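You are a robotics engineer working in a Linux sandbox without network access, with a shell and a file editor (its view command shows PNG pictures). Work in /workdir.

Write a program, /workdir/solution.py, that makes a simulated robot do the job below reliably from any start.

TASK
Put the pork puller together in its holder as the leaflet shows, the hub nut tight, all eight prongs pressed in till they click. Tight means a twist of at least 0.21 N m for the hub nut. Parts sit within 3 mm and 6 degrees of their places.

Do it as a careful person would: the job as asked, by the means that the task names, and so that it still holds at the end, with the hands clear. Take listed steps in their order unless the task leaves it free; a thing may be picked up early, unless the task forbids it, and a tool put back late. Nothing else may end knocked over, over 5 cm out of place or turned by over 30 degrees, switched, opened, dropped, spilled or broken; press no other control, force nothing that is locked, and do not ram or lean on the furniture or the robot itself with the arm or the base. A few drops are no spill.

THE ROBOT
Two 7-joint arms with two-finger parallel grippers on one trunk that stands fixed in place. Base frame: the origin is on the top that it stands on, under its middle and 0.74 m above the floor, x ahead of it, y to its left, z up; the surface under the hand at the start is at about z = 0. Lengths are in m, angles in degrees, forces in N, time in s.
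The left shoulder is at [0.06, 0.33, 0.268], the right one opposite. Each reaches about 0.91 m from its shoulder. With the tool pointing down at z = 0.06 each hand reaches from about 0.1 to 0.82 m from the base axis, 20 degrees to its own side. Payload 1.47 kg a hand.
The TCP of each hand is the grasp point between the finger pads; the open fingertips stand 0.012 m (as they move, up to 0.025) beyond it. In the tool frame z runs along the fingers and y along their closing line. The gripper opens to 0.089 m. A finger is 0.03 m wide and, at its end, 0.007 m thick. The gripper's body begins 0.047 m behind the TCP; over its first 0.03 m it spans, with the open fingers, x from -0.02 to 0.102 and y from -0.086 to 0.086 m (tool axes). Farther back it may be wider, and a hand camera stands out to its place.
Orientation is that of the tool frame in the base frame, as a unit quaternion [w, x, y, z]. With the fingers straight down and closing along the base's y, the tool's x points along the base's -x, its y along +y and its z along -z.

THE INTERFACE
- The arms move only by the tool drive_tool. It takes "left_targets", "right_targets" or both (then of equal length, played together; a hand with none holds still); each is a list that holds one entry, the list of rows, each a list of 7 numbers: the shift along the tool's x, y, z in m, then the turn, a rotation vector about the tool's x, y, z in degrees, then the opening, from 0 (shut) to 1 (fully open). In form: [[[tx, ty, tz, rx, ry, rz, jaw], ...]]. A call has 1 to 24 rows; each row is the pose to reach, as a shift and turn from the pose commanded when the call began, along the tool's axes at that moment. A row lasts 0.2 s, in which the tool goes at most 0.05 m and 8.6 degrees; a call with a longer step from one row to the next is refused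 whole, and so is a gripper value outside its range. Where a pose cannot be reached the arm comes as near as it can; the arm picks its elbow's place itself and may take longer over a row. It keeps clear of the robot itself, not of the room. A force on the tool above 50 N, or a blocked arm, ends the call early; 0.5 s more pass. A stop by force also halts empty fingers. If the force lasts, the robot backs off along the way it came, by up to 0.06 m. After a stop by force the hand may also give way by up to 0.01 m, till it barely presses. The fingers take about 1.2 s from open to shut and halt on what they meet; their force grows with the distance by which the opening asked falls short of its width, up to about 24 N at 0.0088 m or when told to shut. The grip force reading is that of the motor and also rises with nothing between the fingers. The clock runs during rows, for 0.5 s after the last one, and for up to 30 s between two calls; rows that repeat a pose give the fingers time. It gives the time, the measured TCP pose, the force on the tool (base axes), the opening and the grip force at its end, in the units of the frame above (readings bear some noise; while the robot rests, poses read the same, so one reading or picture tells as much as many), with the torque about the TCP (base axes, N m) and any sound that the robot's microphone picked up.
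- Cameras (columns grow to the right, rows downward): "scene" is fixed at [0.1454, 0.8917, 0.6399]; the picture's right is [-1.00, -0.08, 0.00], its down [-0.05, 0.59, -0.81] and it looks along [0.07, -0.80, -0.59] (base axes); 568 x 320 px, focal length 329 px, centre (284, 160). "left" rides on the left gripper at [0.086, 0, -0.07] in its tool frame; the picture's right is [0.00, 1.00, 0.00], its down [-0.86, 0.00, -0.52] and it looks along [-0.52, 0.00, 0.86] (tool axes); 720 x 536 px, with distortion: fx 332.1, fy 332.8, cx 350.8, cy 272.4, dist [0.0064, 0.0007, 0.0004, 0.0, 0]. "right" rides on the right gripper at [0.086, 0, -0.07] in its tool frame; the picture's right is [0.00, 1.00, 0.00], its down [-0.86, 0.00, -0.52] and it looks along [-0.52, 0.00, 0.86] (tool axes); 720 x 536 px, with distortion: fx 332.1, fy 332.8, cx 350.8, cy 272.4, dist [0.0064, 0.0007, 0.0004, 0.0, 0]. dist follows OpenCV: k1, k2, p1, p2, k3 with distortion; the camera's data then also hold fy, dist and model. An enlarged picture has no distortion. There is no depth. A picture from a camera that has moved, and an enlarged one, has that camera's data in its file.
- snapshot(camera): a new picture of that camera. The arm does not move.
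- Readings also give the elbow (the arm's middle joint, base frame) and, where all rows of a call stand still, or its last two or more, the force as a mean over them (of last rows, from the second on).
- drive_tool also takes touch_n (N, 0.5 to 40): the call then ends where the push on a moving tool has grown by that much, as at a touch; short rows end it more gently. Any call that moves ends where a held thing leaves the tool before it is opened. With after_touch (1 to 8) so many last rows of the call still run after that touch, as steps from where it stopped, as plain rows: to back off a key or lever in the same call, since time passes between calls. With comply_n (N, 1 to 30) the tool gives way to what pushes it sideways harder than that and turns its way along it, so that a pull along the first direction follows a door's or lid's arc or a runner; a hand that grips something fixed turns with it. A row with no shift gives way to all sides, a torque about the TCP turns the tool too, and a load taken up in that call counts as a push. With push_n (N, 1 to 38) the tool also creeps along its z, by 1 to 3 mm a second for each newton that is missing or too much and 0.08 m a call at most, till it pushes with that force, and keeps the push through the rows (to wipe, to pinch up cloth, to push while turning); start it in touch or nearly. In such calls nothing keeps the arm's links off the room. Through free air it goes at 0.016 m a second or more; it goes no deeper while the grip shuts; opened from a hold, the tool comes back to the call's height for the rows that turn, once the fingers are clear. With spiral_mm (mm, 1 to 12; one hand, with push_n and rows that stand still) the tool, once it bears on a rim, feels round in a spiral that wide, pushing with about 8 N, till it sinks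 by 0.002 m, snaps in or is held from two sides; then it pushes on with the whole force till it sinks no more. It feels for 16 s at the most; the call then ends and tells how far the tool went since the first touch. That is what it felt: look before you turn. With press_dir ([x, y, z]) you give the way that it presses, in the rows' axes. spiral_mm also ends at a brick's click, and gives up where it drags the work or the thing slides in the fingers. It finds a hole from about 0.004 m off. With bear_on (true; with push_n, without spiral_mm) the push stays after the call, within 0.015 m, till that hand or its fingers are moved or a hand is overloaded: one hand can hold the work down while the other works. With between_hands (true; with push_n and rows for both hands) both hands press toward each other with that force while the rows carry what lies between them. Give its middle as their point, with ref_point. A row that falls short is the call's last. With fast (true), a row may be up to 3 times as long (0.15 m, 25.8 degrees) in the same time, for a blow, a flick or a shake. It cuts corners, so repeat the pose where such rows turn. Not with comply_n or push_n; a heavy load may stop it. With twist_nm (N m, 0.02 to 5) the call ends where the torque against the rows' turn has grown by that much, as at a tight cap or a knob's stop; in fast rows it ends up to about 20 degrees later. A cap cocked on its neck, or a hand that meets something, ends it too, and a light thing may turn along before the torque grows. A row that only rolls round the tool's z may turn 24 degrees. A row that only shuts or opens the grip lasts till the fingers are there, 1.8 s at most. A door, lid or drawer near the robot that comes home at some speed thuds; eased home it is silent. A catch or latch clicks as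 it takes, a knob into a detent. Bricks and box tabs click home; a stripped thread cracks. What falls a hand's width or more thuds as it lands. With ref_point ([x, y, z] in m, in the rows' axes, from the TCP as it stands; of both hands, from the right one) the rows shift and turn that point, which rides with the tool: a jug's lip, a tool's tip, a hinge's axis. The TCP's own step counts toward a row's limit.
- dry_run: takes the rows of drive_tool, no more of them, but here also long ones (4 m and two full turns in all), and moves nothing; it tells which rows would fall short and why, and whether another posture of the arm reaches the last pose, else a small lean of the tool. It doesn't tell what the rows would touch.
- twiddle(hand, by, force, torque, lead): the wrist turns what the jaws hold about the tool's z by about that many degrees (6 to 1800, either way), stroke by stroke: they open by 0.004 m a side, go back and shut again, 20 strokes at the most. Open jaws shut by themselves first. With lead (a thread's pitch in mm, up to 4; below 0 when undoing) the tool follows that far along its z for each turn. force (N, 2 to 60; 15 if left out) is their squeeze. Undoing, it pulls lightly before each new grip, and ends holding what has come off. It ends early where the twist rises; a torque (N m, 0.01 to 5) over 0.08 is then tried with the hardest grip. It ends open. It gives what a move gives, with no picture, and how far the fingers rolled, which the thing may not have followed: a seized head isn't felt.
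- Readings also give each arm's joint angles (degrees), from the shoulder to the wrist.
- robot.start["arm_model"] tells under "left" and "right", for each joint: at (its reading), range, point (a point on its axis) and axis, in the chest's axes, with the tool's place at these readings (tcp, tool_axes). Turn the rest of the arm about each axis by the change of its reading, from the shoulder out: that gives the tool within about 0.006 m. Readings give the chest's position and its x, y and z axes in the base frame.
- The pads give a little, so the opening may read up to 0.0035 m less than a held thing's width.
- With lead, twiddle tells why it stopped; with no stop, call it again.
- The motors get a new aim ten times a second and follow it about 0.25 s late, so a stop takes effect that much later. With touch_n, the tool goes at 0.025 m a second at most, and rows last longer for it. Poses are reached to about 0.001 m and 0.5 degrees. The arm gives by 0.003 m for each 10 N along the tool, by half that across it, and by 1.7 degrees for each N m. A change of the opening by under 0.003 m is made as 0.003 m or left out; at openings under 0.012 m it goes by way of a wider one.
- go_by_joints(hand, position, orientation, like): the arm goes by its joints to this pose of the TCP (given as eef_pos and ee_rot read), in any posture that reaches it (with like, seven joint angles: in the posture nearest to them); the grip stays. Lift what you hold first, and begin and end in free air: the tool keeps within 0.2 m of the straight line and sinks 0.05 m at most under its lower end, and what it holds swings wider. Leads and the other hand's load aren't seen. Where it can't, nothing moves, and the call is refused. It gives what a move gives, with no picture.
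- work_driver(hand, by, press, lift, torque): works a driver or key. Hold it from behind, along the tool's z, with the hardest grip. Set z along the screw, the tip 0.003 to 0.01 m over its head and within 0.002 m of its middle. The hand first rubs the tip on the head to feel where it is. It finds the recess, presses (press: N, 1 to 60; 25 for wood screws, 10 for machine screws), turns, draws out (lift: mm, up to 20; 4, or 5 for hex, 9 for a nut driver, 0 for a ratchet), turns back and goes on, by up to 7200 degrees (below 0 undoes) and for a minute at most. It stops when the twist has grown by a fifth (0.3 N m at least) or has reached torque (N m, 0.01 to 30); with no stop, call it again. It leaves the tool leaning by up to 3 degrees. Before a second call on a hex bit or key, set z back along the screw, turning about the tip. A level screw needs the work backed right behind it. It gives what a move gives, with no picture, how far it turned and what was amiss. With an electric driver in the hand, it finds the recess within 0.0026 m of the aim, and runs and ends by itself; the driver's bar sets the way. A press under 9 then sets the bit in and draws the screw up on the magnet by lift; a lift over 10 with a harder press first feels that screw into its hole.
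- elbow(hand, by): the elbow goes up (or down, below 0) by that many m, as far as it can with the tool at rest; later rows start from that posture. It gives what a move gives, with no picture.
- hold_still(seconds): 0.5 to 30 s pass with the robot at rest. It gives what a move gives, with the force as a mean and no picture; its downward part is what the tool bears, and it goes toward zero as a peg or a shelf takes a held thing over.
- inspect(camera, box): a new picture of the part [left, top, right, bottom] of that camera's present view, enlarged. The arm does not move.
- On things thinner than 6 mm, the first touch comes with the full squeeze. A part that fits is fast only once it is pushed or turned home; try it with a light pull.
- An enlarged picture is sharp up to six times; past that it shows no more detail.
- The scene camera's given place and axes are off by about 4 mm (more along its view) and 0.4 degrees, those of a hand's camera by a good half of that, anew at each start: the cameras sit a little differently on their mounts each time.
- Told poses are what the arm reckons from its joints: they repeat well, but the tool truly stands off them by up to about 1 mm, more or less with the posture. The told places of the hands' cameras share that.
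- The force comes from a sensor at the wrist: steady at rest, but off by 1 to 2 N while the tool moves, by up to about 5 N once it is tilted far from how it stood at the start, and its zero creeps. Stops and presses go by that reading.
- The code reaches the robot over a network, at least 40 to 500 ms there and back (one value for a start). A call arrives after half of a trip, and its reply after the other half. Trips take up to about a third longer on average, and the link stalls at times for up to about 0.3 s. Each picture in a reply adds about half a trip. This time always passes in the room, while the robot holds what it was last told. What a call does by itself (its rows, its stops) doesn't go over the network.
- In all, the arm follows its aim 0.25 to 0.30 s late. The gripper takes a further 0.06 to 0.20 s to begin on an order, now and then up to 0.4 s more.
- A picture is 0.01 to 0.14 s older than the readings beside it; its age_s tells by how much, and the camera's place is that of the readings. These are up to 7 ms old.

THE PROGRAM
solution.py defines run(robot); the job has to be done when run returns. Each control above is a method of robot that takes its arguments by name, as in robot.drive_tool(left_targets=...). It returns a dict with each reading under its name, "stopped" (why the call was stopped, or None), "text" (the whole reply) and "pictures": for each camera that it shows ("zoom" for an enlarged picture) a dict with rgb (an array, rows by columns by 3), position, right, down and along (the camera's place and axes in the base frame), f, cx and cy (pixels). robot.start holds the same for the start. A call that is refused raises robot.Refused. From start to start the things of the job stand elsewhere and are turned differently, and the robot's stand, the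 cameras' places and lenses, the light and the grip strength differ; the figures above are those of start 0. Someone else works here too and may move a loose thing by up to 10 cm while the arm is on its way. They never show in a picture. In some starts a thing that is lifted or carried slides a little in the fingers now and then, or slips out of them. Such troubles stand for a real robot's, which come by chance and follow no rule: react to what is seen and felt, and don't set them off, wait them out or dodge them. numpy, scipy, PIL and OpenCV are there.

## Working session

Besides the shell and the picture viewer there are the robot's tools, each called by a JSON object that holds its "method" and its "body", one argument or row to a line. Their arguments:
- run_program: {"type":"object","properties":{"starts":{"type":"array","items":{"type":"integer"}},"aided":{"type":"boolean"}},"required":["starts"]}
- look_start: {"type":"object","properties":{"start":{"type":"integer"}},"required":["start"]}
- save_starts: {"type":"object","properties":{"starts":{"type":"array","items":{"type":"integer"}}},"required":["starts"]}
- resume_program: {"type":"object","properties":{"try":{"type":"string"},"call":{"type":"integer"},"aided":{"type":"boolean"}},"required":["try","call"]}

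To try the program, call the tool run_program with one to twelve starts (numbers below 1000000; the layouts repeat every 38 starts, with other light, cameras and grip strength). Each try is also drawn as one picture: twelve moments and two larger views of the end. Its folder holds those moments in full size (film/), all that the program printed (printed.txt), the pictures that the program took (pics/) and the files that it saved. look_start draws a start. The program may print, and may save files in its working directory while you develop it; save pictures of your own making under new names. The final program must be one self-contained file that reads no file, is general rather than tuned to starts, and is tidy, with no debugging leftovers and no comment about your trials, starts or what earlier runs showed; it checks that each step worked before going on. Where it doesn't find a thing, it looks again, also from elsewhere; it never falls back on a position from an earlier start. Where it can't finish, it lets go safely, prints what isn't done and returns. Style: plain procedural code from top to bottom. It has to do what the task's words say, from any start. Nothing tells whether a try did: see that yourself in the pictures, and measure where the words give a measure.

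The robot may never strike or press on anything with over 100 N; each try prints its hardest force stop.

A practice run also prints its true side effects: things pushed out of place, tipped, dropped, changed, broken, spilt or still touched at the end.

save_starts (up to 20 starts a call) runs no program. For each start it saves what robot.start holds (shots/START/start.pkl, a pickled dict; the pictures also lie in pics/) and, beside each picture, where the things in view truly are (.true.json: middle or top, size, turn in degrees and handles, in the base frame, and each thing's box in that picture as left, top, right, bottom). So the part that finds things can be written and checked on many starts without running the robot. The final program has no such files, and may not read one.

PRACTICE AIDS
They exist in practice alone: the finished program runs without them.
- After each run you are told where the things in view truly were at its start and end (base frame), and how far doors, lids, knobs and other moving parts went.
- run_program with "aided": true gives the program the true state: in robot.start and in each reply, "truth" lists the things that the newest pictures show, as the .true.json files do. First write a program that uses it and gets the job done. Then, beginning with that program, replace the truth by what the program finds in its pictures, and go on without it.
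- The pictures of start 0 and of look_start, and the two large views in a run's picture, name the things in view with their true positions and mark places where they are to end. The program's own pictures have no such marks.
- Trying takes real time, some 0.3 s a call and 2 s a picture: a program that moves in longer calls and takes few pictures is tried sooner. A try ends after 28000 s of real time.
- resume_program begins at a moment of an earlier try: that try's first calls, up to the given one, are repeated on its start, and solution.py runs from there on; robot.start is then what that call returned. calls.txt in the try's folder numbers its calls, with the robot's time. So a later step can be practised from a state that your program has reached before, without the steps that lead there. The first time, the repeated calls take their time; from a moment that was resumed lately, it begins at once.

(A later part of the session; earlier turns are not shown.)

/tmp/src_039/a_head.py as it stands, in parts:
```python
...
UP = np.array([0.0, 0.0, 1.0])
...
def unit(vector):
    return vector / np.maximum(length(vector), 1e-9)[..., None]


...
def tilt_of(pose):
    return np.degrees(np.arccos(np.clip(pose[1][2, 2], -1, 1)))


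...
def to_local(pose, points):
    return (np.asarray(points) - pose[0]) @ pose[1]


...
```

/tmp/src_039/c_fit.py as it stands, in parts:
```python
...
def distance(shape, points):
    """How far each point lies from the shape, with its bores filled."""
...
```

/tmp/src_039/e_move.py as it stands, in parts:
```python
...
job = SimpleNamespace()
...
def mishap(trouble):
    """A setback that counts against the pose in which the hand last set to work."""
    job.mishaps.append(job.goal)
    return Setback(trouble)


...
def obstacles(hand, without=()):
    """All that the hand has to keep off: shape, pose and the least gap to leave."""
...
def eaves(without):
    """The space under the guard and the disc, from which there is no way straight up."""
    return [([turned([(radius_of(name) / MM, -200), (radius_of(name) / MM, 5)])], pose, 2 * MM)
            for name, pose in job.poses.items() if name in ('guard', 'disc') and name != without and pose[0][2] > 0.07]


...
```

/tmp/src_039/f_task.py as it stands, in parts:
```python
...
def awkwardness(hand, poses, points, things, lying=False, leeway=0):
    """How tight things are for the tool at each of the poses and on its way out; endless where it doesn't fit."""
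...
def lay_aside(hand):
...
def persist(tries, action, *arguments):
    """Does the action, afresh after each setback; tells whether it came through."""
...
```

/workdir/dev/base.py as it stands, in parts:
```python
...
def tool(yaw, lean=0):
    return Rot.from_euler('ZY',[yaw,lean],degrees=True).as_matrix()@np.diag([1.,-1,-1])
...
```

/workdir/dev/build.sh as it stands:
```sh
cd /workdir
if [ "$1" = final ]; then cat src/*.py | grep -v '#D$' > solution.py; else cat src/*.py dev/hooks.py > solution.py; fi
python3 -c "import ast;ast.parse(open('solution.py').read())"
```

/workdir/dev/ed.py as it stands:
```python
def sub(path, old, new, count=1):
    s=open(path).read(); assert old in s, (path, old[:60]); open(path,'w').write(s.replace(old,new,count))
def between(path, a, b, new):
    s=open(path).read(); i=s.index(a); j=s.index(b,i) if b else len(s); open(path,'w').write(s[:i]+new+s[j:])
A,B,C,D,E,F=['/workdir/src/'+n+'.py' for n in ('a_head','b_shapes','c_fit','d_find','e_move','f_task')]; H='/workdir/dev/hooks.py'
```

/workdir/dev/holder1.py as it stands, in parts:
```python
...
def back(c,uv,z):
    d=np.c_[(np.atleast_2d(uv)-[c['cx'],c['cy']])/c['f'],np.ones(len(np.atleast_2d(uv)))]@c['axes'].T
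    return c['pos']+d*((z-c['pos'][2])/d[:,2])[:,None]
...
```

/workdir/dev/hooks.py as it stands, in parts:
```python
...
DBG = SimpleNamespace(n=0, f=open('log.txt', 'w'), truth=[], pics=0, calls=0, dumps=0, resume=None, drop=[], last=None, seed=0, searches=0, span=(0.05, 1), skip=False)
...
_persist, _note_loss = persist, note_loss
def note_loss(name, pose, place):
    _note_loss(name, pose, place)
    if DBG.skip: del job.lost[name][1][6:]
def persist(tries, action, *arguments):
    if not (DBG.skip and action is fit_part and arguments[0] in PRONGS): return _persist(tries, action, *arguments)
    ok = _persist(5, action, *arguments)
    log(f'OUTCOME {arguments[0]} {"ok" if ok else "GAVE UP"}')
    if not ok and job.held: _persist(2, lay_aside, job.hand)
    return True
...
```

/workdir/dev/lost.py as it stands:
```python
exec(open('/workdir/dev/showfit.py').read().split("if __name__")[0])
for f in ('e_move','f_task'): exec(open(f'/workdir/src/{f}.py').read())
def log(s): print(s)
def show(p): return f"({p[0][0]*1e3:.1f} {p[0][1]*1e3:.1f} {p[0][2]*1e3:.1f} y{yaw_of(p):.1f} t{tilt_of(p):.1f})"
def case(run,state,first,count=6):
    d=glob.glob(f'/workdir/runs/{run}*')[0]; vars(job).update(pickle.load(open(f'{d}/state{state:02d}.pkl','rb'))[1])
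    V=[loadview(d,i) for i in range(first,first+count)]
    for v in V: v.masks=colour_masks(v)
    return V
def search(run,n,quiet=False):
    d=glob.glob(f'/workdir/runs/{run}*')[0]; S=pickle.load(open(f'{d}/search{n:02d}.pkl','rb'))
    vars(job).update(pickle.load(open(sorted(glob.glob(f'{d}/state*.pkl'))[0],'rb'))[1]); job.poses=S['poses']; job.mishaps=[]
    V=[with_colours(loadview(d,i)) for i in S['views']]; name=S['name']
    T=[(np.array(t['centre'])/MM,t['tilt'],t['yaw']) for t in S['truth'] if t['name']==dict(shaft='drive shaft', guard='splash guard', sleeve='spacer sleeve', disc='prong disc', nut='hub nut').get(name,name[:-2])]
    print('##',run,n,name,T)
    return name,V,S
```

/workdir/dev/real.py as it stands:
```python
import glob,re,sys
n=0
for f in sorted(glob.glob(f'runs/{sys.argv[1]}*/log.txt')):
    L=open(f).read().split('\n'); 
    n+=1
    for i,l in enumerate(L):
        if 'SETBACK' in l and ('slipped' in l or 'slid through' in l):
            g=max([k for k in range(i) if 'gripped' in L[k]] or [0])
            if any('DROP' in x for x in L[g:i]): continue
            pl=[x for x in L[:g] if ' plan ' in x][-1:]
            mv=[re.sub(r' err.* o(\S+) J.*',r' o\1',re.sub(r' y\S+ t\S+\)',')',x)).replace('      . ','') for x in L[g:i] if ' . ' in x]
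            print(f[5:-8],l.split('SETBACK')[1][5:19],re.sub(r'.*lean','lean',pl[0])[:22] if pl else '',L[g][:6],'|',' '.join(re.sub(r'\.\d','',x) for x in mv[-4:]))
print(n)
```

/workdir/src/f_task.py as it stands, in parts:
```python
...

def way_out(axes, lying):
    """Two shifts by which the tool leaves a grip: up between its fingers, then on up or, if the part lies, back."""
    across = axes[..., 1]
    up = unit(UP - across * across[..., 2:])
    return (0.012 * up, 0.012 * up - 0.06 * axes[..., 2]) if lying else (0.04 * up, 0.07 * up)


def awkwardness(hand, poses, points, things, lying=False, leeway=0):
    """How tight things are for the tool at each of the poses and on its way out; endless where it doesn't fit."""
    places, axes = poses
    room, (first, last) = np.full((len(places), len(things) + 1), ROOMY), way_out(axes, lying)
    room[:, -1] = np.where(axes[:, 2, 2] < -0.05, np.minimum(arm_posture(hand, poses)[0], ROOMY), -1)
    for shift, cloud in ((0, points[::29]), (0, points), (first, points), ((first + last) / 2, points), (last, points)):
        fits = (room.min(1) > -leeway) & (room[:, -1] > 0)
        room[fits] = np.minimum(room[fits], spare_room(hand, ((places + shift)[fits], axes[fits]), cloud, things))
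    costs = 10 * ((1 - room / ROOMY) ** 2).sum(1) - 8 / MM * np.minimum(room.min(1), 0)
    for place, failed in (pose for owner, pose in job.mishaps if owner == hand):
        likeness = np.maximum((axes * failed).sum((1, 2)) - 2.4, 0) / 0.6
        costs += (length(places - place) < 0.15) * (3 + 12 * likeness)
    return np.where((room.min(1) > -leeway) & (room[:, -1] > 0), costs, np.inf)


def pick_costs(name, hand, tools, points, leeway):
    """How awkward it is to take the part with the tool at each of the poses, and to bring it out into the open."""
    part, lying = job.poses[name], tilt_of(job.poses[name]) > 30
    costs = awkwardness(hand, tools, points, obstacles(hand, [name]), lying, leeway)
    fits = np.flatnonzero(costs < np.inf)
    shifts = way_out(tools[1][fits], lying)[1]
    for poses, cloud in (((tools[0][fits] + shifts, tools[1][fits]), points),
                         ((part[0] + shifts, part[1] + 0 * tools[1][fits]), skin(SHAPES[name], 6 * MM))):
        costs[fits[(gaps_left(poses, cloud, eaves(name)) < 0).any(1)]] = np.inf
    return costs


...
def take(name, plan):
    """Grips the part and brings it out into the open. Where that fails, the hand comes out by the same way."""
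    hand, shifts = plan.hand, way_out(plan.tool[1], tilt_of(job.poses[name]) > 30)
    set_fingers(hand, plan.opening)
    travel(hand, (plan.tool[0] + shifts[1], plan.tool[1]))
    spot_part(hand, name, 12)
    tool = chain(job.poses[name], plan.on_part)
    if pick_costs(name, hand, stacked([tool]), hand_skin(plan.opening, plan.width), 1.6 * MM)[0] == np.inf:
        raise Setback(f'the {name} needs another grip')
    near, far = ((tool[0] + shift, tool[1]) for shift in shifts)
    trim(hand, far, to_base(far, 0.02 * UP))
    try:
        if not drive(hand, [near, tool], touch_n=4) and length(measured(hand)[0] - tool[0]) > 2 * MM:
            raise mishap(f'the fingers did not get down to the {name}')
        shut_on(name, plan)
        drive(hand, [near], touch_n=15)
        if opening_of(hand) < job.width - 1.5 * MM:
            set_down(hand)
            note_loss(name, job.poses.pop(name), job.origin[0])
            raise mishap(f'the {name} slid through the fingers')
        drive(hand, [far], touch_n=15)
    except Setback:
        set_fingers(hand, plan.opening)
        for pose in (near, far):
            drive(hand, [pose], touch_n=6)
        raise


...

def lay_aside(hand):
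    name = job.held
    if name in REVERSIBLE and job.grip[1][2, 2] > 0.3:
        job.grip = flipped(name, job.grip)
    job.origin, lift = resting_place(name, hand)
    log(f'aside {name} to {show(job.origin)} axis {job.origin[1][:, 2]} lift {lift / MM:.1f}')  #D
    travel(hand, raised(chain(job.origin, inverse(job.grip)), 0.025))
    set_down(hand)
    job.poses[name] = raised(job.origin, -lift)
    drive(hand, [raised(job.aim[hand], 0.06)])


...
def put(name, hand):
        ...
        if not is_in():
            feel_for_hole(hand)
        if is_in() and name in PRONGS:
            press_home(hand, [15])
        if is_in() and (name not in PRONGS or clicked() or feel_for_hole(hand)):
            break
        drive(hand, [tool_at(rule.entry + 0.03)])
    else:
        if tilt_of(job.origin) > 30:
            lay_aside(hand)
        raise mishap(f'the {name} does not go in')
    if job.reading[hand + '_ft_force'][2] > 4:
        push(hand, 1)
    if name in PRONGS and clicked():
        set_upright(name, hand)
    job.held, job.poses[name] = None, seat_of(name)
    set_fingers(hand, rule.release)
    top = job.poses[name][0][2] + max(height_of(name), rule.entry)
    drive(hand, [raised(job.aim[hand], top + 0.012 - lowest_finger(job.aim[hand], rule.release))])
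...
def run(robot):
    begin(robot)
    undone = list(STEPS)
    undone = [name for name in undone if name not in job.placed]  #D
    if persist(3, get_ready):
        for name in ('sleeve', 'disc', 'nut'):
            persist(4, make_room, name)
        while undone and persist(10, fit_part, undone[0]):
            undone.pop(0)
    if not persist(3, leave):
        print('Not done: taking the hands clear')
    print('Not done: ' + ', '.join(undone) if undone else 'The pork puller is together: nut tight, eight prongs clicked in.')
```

View /workdir/dev/m0.png

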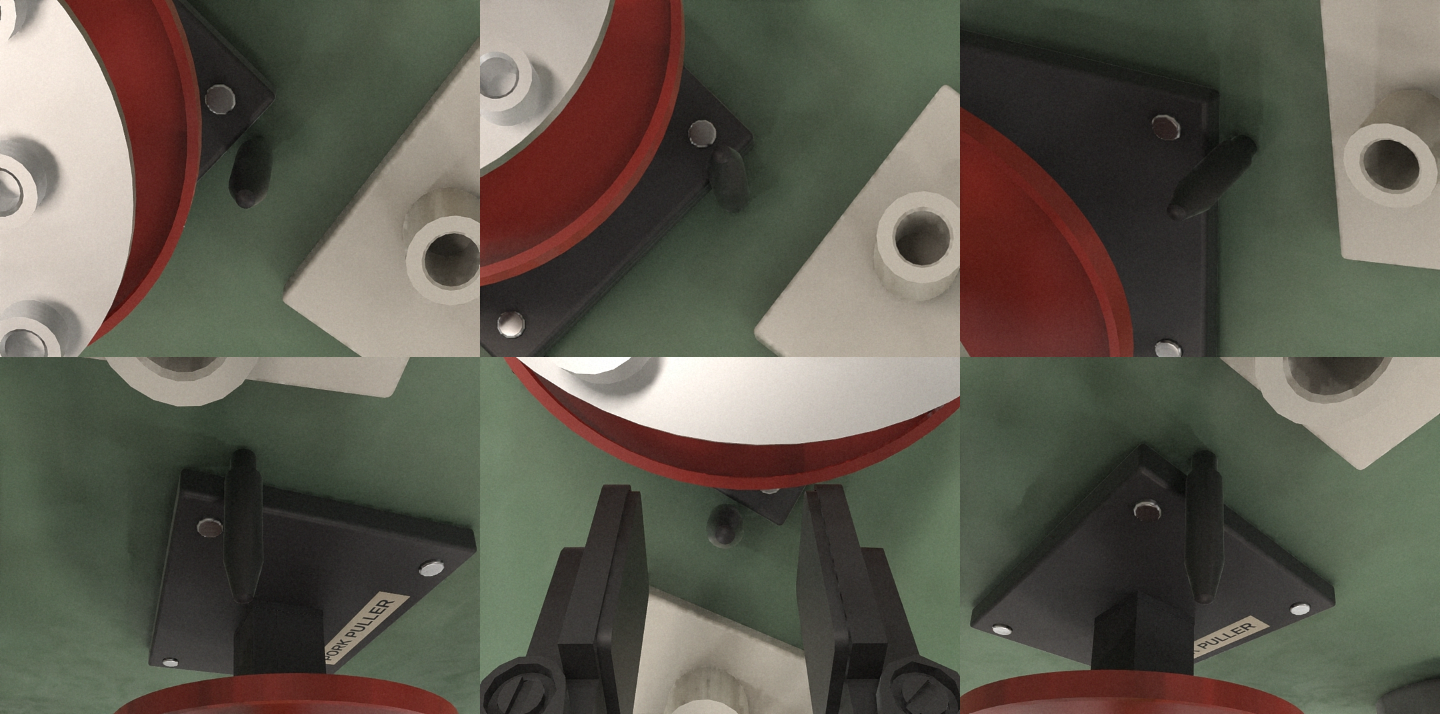

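```bash
cd /workdir && python3 - <<'EOF'
exec(open('dev/ed.py').read())
sub(F,'''def way_out(axes, lying):
    """Two shifts by which the tool leaves a grip: up between its fingers, then on up or, if the part lies, back."""
    across = axes[..., 1]
    up = unit(UP - across * across[..., 2:])
    return (0.012 * up, 0.012 * up - 0.06 * axes[..., 2]) if lying else (0.04 * up, 0.07 * up)
''','''def drawn_back(name):
    """A part that lies, or stands close under the stack, is drawn out along the fingers. All else goes straight up."""
    pose = job.poses[name]
    gaps = [distance(shape, to_local(place, pose[0])) for shape, place, _ in eaves(name)]
    return tilt_of(pose) > 30 or (pose[0][2] < 0.0125 and min(gaps, default=1) < 0.03)


def way_out(axes, back):
    """Two shifts by which the tool leaves a grip: up between its fingers, then back or on up."""
    across = axes[..., 1]
    up = unit(UP - across * across[..., 2:])
    return (0.012 * up, 0.012 * up - 0.06 * axes[..., 2]) if back else (0.04 * up, 0.07 * up)
''')
sub(F,"def awkwardness(hand, poses, points, things, lying=False, leeway=0):","def awkwardness(hand, poses, points, things, back=False, leeway=0):")
sub(F,"ROOMY), way_out(axes, lying)","ROOMY), way_out(axes, back)")
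sub(F,'''    part, lying = job.poses[name], tilt_of(job.poses[name]) > 30
    costs = awkwardness(hand, tools, points, obstacles(hand, [name]), lying, leeway)
    fits = np.flatnonzero(costs < np.inf)
    shifts = way_out(tools[1][fits], lying)[1]
''','''    part, back = job.poses[name], drawn_back(name)
    costs = awkwardness(hand, tools, points, obstacles(hand, [name]), back, leeway)
    fits = np.flatnonzero(costs < np.inf)
    shifts = way_out(tools[1][fits], back)[1] * back
''')
sub(F,"way_out(plan.tool[1], tilt_of(job.poses[name]) > 30)","way_out(plan.tool[1], drawn_back(name))")
sub(F,'''        if tilt_of(job.origin) > 30:
            lay_aside(hand)
        raise mishap(f'the {name} does not go in')''','''        lay_aside(hand)
        raise mishap(f'the {name} does not go in')''')
sub(F,"persist(10, fit_part, undone[0])","persist(16, fit_part, undone[0])")
sub(H,"ok = _persist(5, action, *arguments)","ok = _persist(8, action, *arguments)")
sub(H,"if DBG.skip: del job.lost[name][1][6:]","if DBG.skip: del job.lost[name][1][16:]")
EOF
cat dev/p3.py; cat dev/plans.py | head -30
```

```text
exec(open('/workdir/dev/lost.py').read())
import re
h=open('/workdir/dev/hooks.py').read(); exec(h[h.index('def plan_text'):h.index('def log_plan')])
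def cases(prefix):
    "every true find of a stray part: run, name, poses"
    for d in sorted(glob.glob(f'/workdir/runs/{prefix}*')):
        L=open(d+'/log.txt').read().split('\n'); sn=None; strays=[]; st=None
        for l in L:
            m=re.search(r'\] search(\d+) ',l)
            if m: sn=int(m[1]); strays=[]
            m=re.search(r'=== (.*) state(\d+)',l)
            if m: st=int(m[2])
            m=re.search(r'stray \((\S+) (\S+) (\S+) y\S+ t\S+\) mid \[.*?\] axis \[(.*?)\] q \[(.*?)\]',l)
            if m: strays.append((np.sort(np.array(m[5].split(),float))[-2:].mean(),np.array([m[1],m[2],m[3]],float)*MM,unit(np.array(m[4].split(),float))))
            m=re.search(r'truth found (.*): mine-true \[(.*?)\]',l)
            if m and np.linalg.norm(np.array(m[2].split(),float))<6:
                _,p,a=max(strays,key=lambda s:s[0]); S=pickle.load(open(f'{d}/search{sn:02d}.pkl','rb'))
                state=pickle.load(open(f'{d}/state{st:02d}.pkl','rb'))[1]
                state['poses']=dict(S['poses']); state['poses'][m[1]]=(p,turn(UP*heading(a))@turn([0,np.degrees(np.arccos(a[2])),0]))
                state['lost']={m[1]:None}; state['mishaps']=[]; state['held']=None
                yield d.split('/')[-1][9:]+'@'+l[1:l.index(']')],m[1],state
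if __name__=='__main__':
  for k,(run,name,st) in enumerate(cases(sys.argv[1])):
    if len(sys.argv)>2 and k%2!=int(sys.argv[2]): continue
    vars(job).update(st); t=time.time(); out=''
    for seat in (seat_of(name),None):
        P=grip_plans(name,seat); out+=f' | {len(P)} '+(plan_text(name,P[0]) if P else '')
    mid=ends_of(name,job.poses[name]).mean(0)
    print(run,name[0]+name[-1],(mid/MM).astype(int),f't{tilt_of(job.poses[name]):.0f} r{length((mid-job.poses["holder"][0])[:2])/MM:.0f}',out,f'{time.time()-t:.0f}s',flush=True)
import sys
exec(open('/workdir/dev/lost.py').read())
h=open('/workdir/dev/hooks.py').read(); exec(h[h.index('def plan_text'):h.index('def log_plan')])
HOLD=json.load(open('/workdir/dev/holders.json'))
def setup(start):
    T=truth(start)
    job.poses={}; job.racked=list(RACK_PLACES); job.mishaps=[]; job.lost={}
    for k,n in NAMES.items():
        if n not in T: print(start,'missing',n); continue
        c=T[n]['centre']; job.poses[k]=standing(c[0],c[1],0,T[n]['yaw'])
    l=job.poses.get('leaflet',standing(0.6,0,0,-90)); job.poses['leaflet']=(l[0]-l[1][:,1]*0.087,l[1]@LEAFLET_LEAN)
    if 'rack' in job.poses: set_rack(job.poses['rack'])
    job.poses['holder']=standing(*HOLD[str(start)])
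def place(name):
    job.poses[name]=seat_of(name)
    if name in job.racked: job.racked.remove(name)
if __name__=='__main__':
    for s in map(int,sys.argv[1:]) if sys.argv[1:] else range(38):
        setup(s); out=f'{s:2d} '; t=time.process_time()
        for name in STEPS:
            if name not in job.poses: out+='| ? '; place(name); continue
            P=grip_plans(name,seat_of(name))
            if P: p=P[0]; lean=180-tilt_of(p.tool); out+=f'|{name[0]}{name[-1]} {p.hand[0].upper()}{p.cost:.0f}'+(f' l{lean:.0f}' if lean>1 else '')
            else: out+=f'| {name} NONE {job.poses[name][0][:2]}'
            place(name)
        print(out,f'{time.process_time()-t:.0f}s',flush=True)
```

```bash
cd /workdir && (python3 dev/p3.py 037 0 > /tmp/p3a.txt 2>&1 & python3 dev/p3.py 037 1 > /tmp/p3b.txt 2>&1; wait); cat /tmp/p3?.txt | grep " t[0-9] " | sort | cut -c1-170
```

```text
153@1405 l2 [ 192 -106   54] t0 r268  | 985 cost 11.2 left w12 o32 lean -0 at 30 tilt 0 | 1008 cost 1.4 right w12 o32 lean -0 at 30 tilt 0 3s
153@543 s1 [249  36  28] t0 r116  | 282 cost 21.4 left w12 o32 lean 20 at 25 tilt 20 | 291 cost 9.8 left w12 o32 lean 20 at 25 tilt 20 4s
153@675 s2 [163 -82  42] t0 r257  | 5 cost 47.7 left w12 o19 lean -12 at 35 tilt 12 | 68 cost 31.2 left w12 o32 lean 10 at 23 tilt 10 2s
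155@1003 s2 [241 176 166] t1 r39  | 0  | 0  4s
155@1079 s3 [ 301 -135   42] t0 r286  | 1015 cost 22.9 right w12 o32 lean -0 at 32 tilt 0 | 1065 cost 13.1 right w12 o32 lean -0 at 20 tilt 0 5s
155@1216 s4 [301 106 165] t0 r53  | 0  | 0  5s
155@1348 l1 [366  64  39] t0 r129  | 612 cost 11.1 left w12 o32 lean 10 at 33 tilt 10 | 616 cost 7.0 left w12 o32 lean 10 at 33 tilt 10 5s
155@1783 l3 [310  33  39] t0 r123  | 485 cost 17.3 left w12 o32 lean 10 at 33 tilt 10 | 499 cost 8.0 left w12 o32 lean 10 at 33 tilt 10 5s
158@260 se [389 -38  18] t0 r119  | 496 cost 5.6 right w24 o44 lean -0 at 14 tilt 0 | 512 cost 5.9 right w24 o44 lean -0 at 14 tilt 0 2s
158@626 s1 [ 355 -177   43] t0 r153  | 811 cost 16.4 right w12 o32 lean -0 at 20 tilt 0 | 878 cost 6.0 right w12 o32 lean -0 at 20 tilt 0 6s
161@1359 s4 [246 -78 166] t1 r39  | 0  | 0  5s
161@1621 l2 [ 365 -312   53] t0 r300  | 838 cost 3.1 right w12 o32 lean -0 at 30 tilt 0 | 859 cost 2.0 right w12 o32 lean -0 at 30 tilt 0 3s
161@1723 l3 [ 358 -359   54] t0 r340  | 729 cost 3.5 right w12 o32 lean -0 at 30 tilt 0 | 758 cost 2.0 right w12 o32 lean -0 at 30 tilt 0 2s
166@1683 l4 [334 -75  53] t0 r329  | 1370 cost 5.9 left w12 o32 lean -0 at 30 tilt 0 | 1374 cost 2.3 right w12 o32 lean -0 at 30 tilt 0 3s
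166@884 s3 [256 -79  43] t0 r328  | 1045 cost 20.7 left w12 o32 lean -0 at 32 tilt 0 | 1091 cost 11.0 right w12 o32 lean -0 at 20 tilt 0 5s
172@658 s2 [ 341 -315   41] t1 r227  | 473 cost 18.0 right w12 o32 lean 0 at 32 tilt 1 | 514 cost 8.1 right w12 o32 lean -0 at 20 tilt 1 5s
172@754 s3 [ 241 -127  169] t1 r39  | 975 cost 21.4 right w12 o32 lean -0 at 32 tilt 1 | 1123 cost 11.0 right w12 o32 lean -0 at 20 tilt 1 5s
172@830 s4 [ 372 -325   42] t0 r247  | 0  | 0  2s
172@905 l2 [ 397 -345   52] t1 r276  | 242 cost 22.4 right w12 o32 lean 0 at 30 tilt 1 | 327 cost 12.6 right w12 o32 lean 0 at 30 tilt 1 3s
179@536 s1 [229 -67  42] t1 r222  | 871 cost 21.8 left w12 o32 lean -0 at 20 tilt 1 | 966 cost 9.9 right w12 o32 lean -0 at 20 tilt 1 5s
182@856 s2 [243 -20 167] t0 r40  | 983 cost 24.1 left w12 o32 lean -0 at 32 tilt 0 | 1149 cost 12.6 left w12 o32 lean -0 at 20 tilt 0 5s
186@912 s3 [ 288 -378   28] t0 r179  | 384 cost 17.9 right w12 o32 lean 10 at 35 tilt 10 | 387 cost 9.4 right w12 o32 lean 10 at 23 tilt 10 3s
187@1125 s4 [322 -72  40] t0 r134  | 38 cost 41.4 right w12 o32 lean 40 at 42 tilt 40 | 64 cost 36.7 left w12 o32 lean -12 at 35 tilt 12 3s
187@1242 l1 [ 375 -107   52] t0 r191  | 1220 cost 16.4 right w12 o32 lean -0 at 52 tilt 0 | 1260 cost 6.7 right w12 o32 lean -0 at 30 tilt 0 5s
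187@1801 l3 [213  51 178] t0 r56  | 1362 cost 2.8 left w12 o32 lean -0 at 30 tilt 0 | 1366 cost 1.8 left w12 o32 lean -0 at 30 tilt 0 4s
187@1880 l4 [ 376 -157   55] t1 r234  | 1358 cost 6.5 right w12 o32 lean 0 at 30 tilt 1 | 1358 cost 1.8 right w12 o32 lean 0 at 30 tilt 1 4s
187@241 se [467 182  18] t0 r238  | 906 cost 9.8 left w24 o44 lean -0 at 14 tilt 0 | 947 cost 10.1 left w24 o44 lean -0 at 14 tilt 0 1s
187@651 s1 [ 317 -163   42] t1 r219  | 984 cost 20.1 right w12 o32 lean 0 at 32 tilt 1 | 1014 cost 10.8 right w12 o32 lean -0 at 20 tilt 1 6s
187@745 s2 [309 -32  28] t0 r92  | 71 cost 39.3 left w12 o32 lean 30 at 40 tilt 30 | 95 cost 24.8 left w12 o32 lean 30 at 28 tilt 30 3s
```

```bash
cd /workdir && sh dev/build.sh && echo "DBG.drop=['guard','sleeve','disc','nut']; DBG.last='short prong 1'" >> solution.py && python3 -c "import ast;ast.parse(open('solution.py').read())" && python3 dev/real.py 03 2>&1 | tail -40 | cut -c1-170
```

```text
030_start108 sleeve slipped [213] plan left 0 15 3 [228]  | [229] l n1 (442 374 67) o24 [232] l n13 (384 245 189) o0
030_start109 shaft slipped  [112] plan right 10 12 [129]  | [131] r n2 (216 -239 182) o12 [134] r n9 (271 -47 204) o0
030_start83 disc slipped o [203] plan left 0 45 3 [216]  | [217] l n1 (280 433 65) o28 [220] l n20 (296 412 188) o0
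031_start45 shaft slid thr [101] plan shaft cost  [119]  | [120] r n2 (294 -119 180) o7 [122] r n2 (295 -119 180) o7
032_start108 nut slipped ou [296] plan nut cost 8. [315]  | [316] l n1 (438 490 58) o27 [320] l n15 (398 276 174) o0
032_start108 short prong 4  [704] plan short prong [723]  | [724] r n1 (101 -154 94) o12 [730] r n23 (204 27 234) o0
032_start29 short prong 1  [550] plan short prong [570]  | [571] r n1 (360 -99 89) o12 [577] r n23 (356 26 230) o0
032_start29 long prong 3 s [926] plan long prong  [941]  | [942] r n1 (396 -206 100) o12 [948] r n23 (364 -29 279) o0
032_start36 shaft slipped  [149] plan shaft cost  [170]  | [171] r n2 (171 -428 181) o12 [176] r n11 (272 -250 204) o0
032_start36 shaft slipped  [188] plan shaft cost  [232]  | [234] r n2 (307 -303 87) o11 [239] r n17 (300 -283 147) o0
032_start83 long prong 4 s [738] plan long prong  [752]  | [753] r n1 (363 -320 100) o12 [755] r n10 (350 -227 155) o0
033_start59 long prong 3 s [1616] plan long prong [1635] | [1652] l n4 (214 275 221) o12 [1653] l n4 (214 275 221) o12 [1654] l n4 (214 275 221) o12 [1655] l n4 (214 275 
037_start153 short prong 4  lean 106 at 2 tilt 34  [1029] | [1031] l n1 (363 110 170) o12 [1033] l n2 (386 113 204) o0 [1037] l n2 (363 110 170) o32 [1040] l n2 (397 115 
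037_start153 short prong 4  lean 120 at 15 tilt 29 [1156] | [1158] l n1 (382 103 43) o0 [1160] l n1 (382 103 43) o32 [1163] l n2 (395 76 96) o32
037_start155 short prong 2  lean -72 at 41 tilt 18 [935]  | [956] l n1 (244 203 200) o10 [957] l n1 (243 204 200) o10 [958] l n1 (243 204 200) o10 [960] l n1 (244 203 188
037_start158 sleeve slipped lean -0 at 14 tilt 0 n [223]  | [225] r n2 (428 -44 78) o23 [227] r n1 (428 -44 107) o23 [230] r n8 (323 -42 222) o0
037_start158 short prong 2  lean -88 at 28 tilt 2  [885]  | [886] l n1 (280 208 40) o12 [889] l n2 (279 205 100) o12 [892] l n9 (292 220 90) o0
037_start158 short prong 3  lean 88 at 42 tilt 2 n [1066] | [1067] r n1 (284 -220 40) o12 [1071] r n2 (283 -219 100) o12 [1078] r n24 (338 -428 158) o12 [1080] r n13 (314
037_start158 short prong 3  lean -72 at 41 tilt 18 [1134] | [1135] r n1 (341 -447 42) o11 [1138] r n2 (334 -464 100) o11 [1143] r n24 (358 -386 204) o0
037_start158 long prong 1 s lean 60 at 58 tilt 28  [1365] | [1367] r n1 (429 -249 67) o12 [1370] r n2 (456 -258 119) o12 [1374] r n24 (432 -188 173) o0
037_start161 short prong 2  lean -72 at 41 tilt 18 [964]  | [976] r n24 (303 -71 240) o10 [979] r n7 (173 -35 226) o11 [983] r n3 (171 -35 208) o10 [984] r n1 (172 -35 19
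037_start161 short prong 4  lean -72 at 41 tilt 18 [1300] | [1304] r n2 (493 -559 100) o11 [1311] r n24 (252 -102 224) o11 [1315] r n1 (252 -103 200) o11 [1316] r n1 (253
037_start166 short prong 4  lean -72 at 41 tilt 18 [1100] | [1117] r n1 (307 200 202) o10 [1118] r n1 (307 200 201) o10 [1119] r n1 (308 201 201) o10 [1120] r n1 (307 201
037_start179 short prong 2  lean -72 at 41 tilt 18 [716]  | [717] l n1 (435 -57 44) o12 [720] l n2 (429 -75 100) o12 [726] l n20 (294 148 258) o0
037_start179 short prong 2  lean -72 at 41 tilt 18 [822]  | [827] l n2 (434 -75 100) o12 [833] l n19 (242 204 228) o12 [838] l n1 (242 202 203) o12 [840] l n1 (243 203 19
037_start182 short prong 2  lean -72 at 41 tilt 18 [789]  | [807] r n1 (221 -32 200) o10 [808] r n1 (221 -33 200) o10 [809] r n1 (221 -33 200) o10 [810] r n1 (221 -33 184
037_start182 short prong 3  lean -74 at -6 tilt 16 [952]  | [953] r n1 (118 -176 43) o8 [956] r n2 (125 -161 101) o8 [963] r n24 (183 -516 82) o8 [966] r n2 (183 -516 51)
037_start182 short prong 4  lean -72 at 41 tilt 18 [1259] | [1261] r n1 (455 -450 43) o0 [1263] r n1 (455 -450 43) o18 [1266] r n2 (454 -469 100) o18
037_start182 short prong 4  lean -72 at 41 tilt 18 [1317] | [1318] r n1 (455 -448 43) o11 [1321] r n2 (455 -467 100) o11 [1328] r n24 (310 -105 235) o0
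037_start182 long prong 2 s lean -72 at 39 tilt 18 [1672] | [1750] l n1 (272 30 199) o12 [1751] l n1 (272 30 183) o12 [1777] l n2 (270 27 223) o12 [1781] l n19 (304 211 1
037_start182 long prong 2 s lean 60 at 38 tilt 30  [1845] | [1845] r n1 (306 212 34) o0 [1848] r n1 (306 212 43) o32 [1851] r n2 (319 185 95) o32
037_start182 long prong 2 s lean 60 at 38 tilt 30  [1925] | [1926] r n1 (310 222 43) o0 [1929] r n1 (310 222 43) o32 [1932] r n2 (321 194 95) o32
037_start187 long prong 3 s lean -72 at 59 tilt 18 [1742] | [1754] l n24 (232 80 279) o12 [1755] l n2 (218 75 243) o12 [1758] l n1 (222 74 218) o12 [1760] l n1 (223 74 20
70
```

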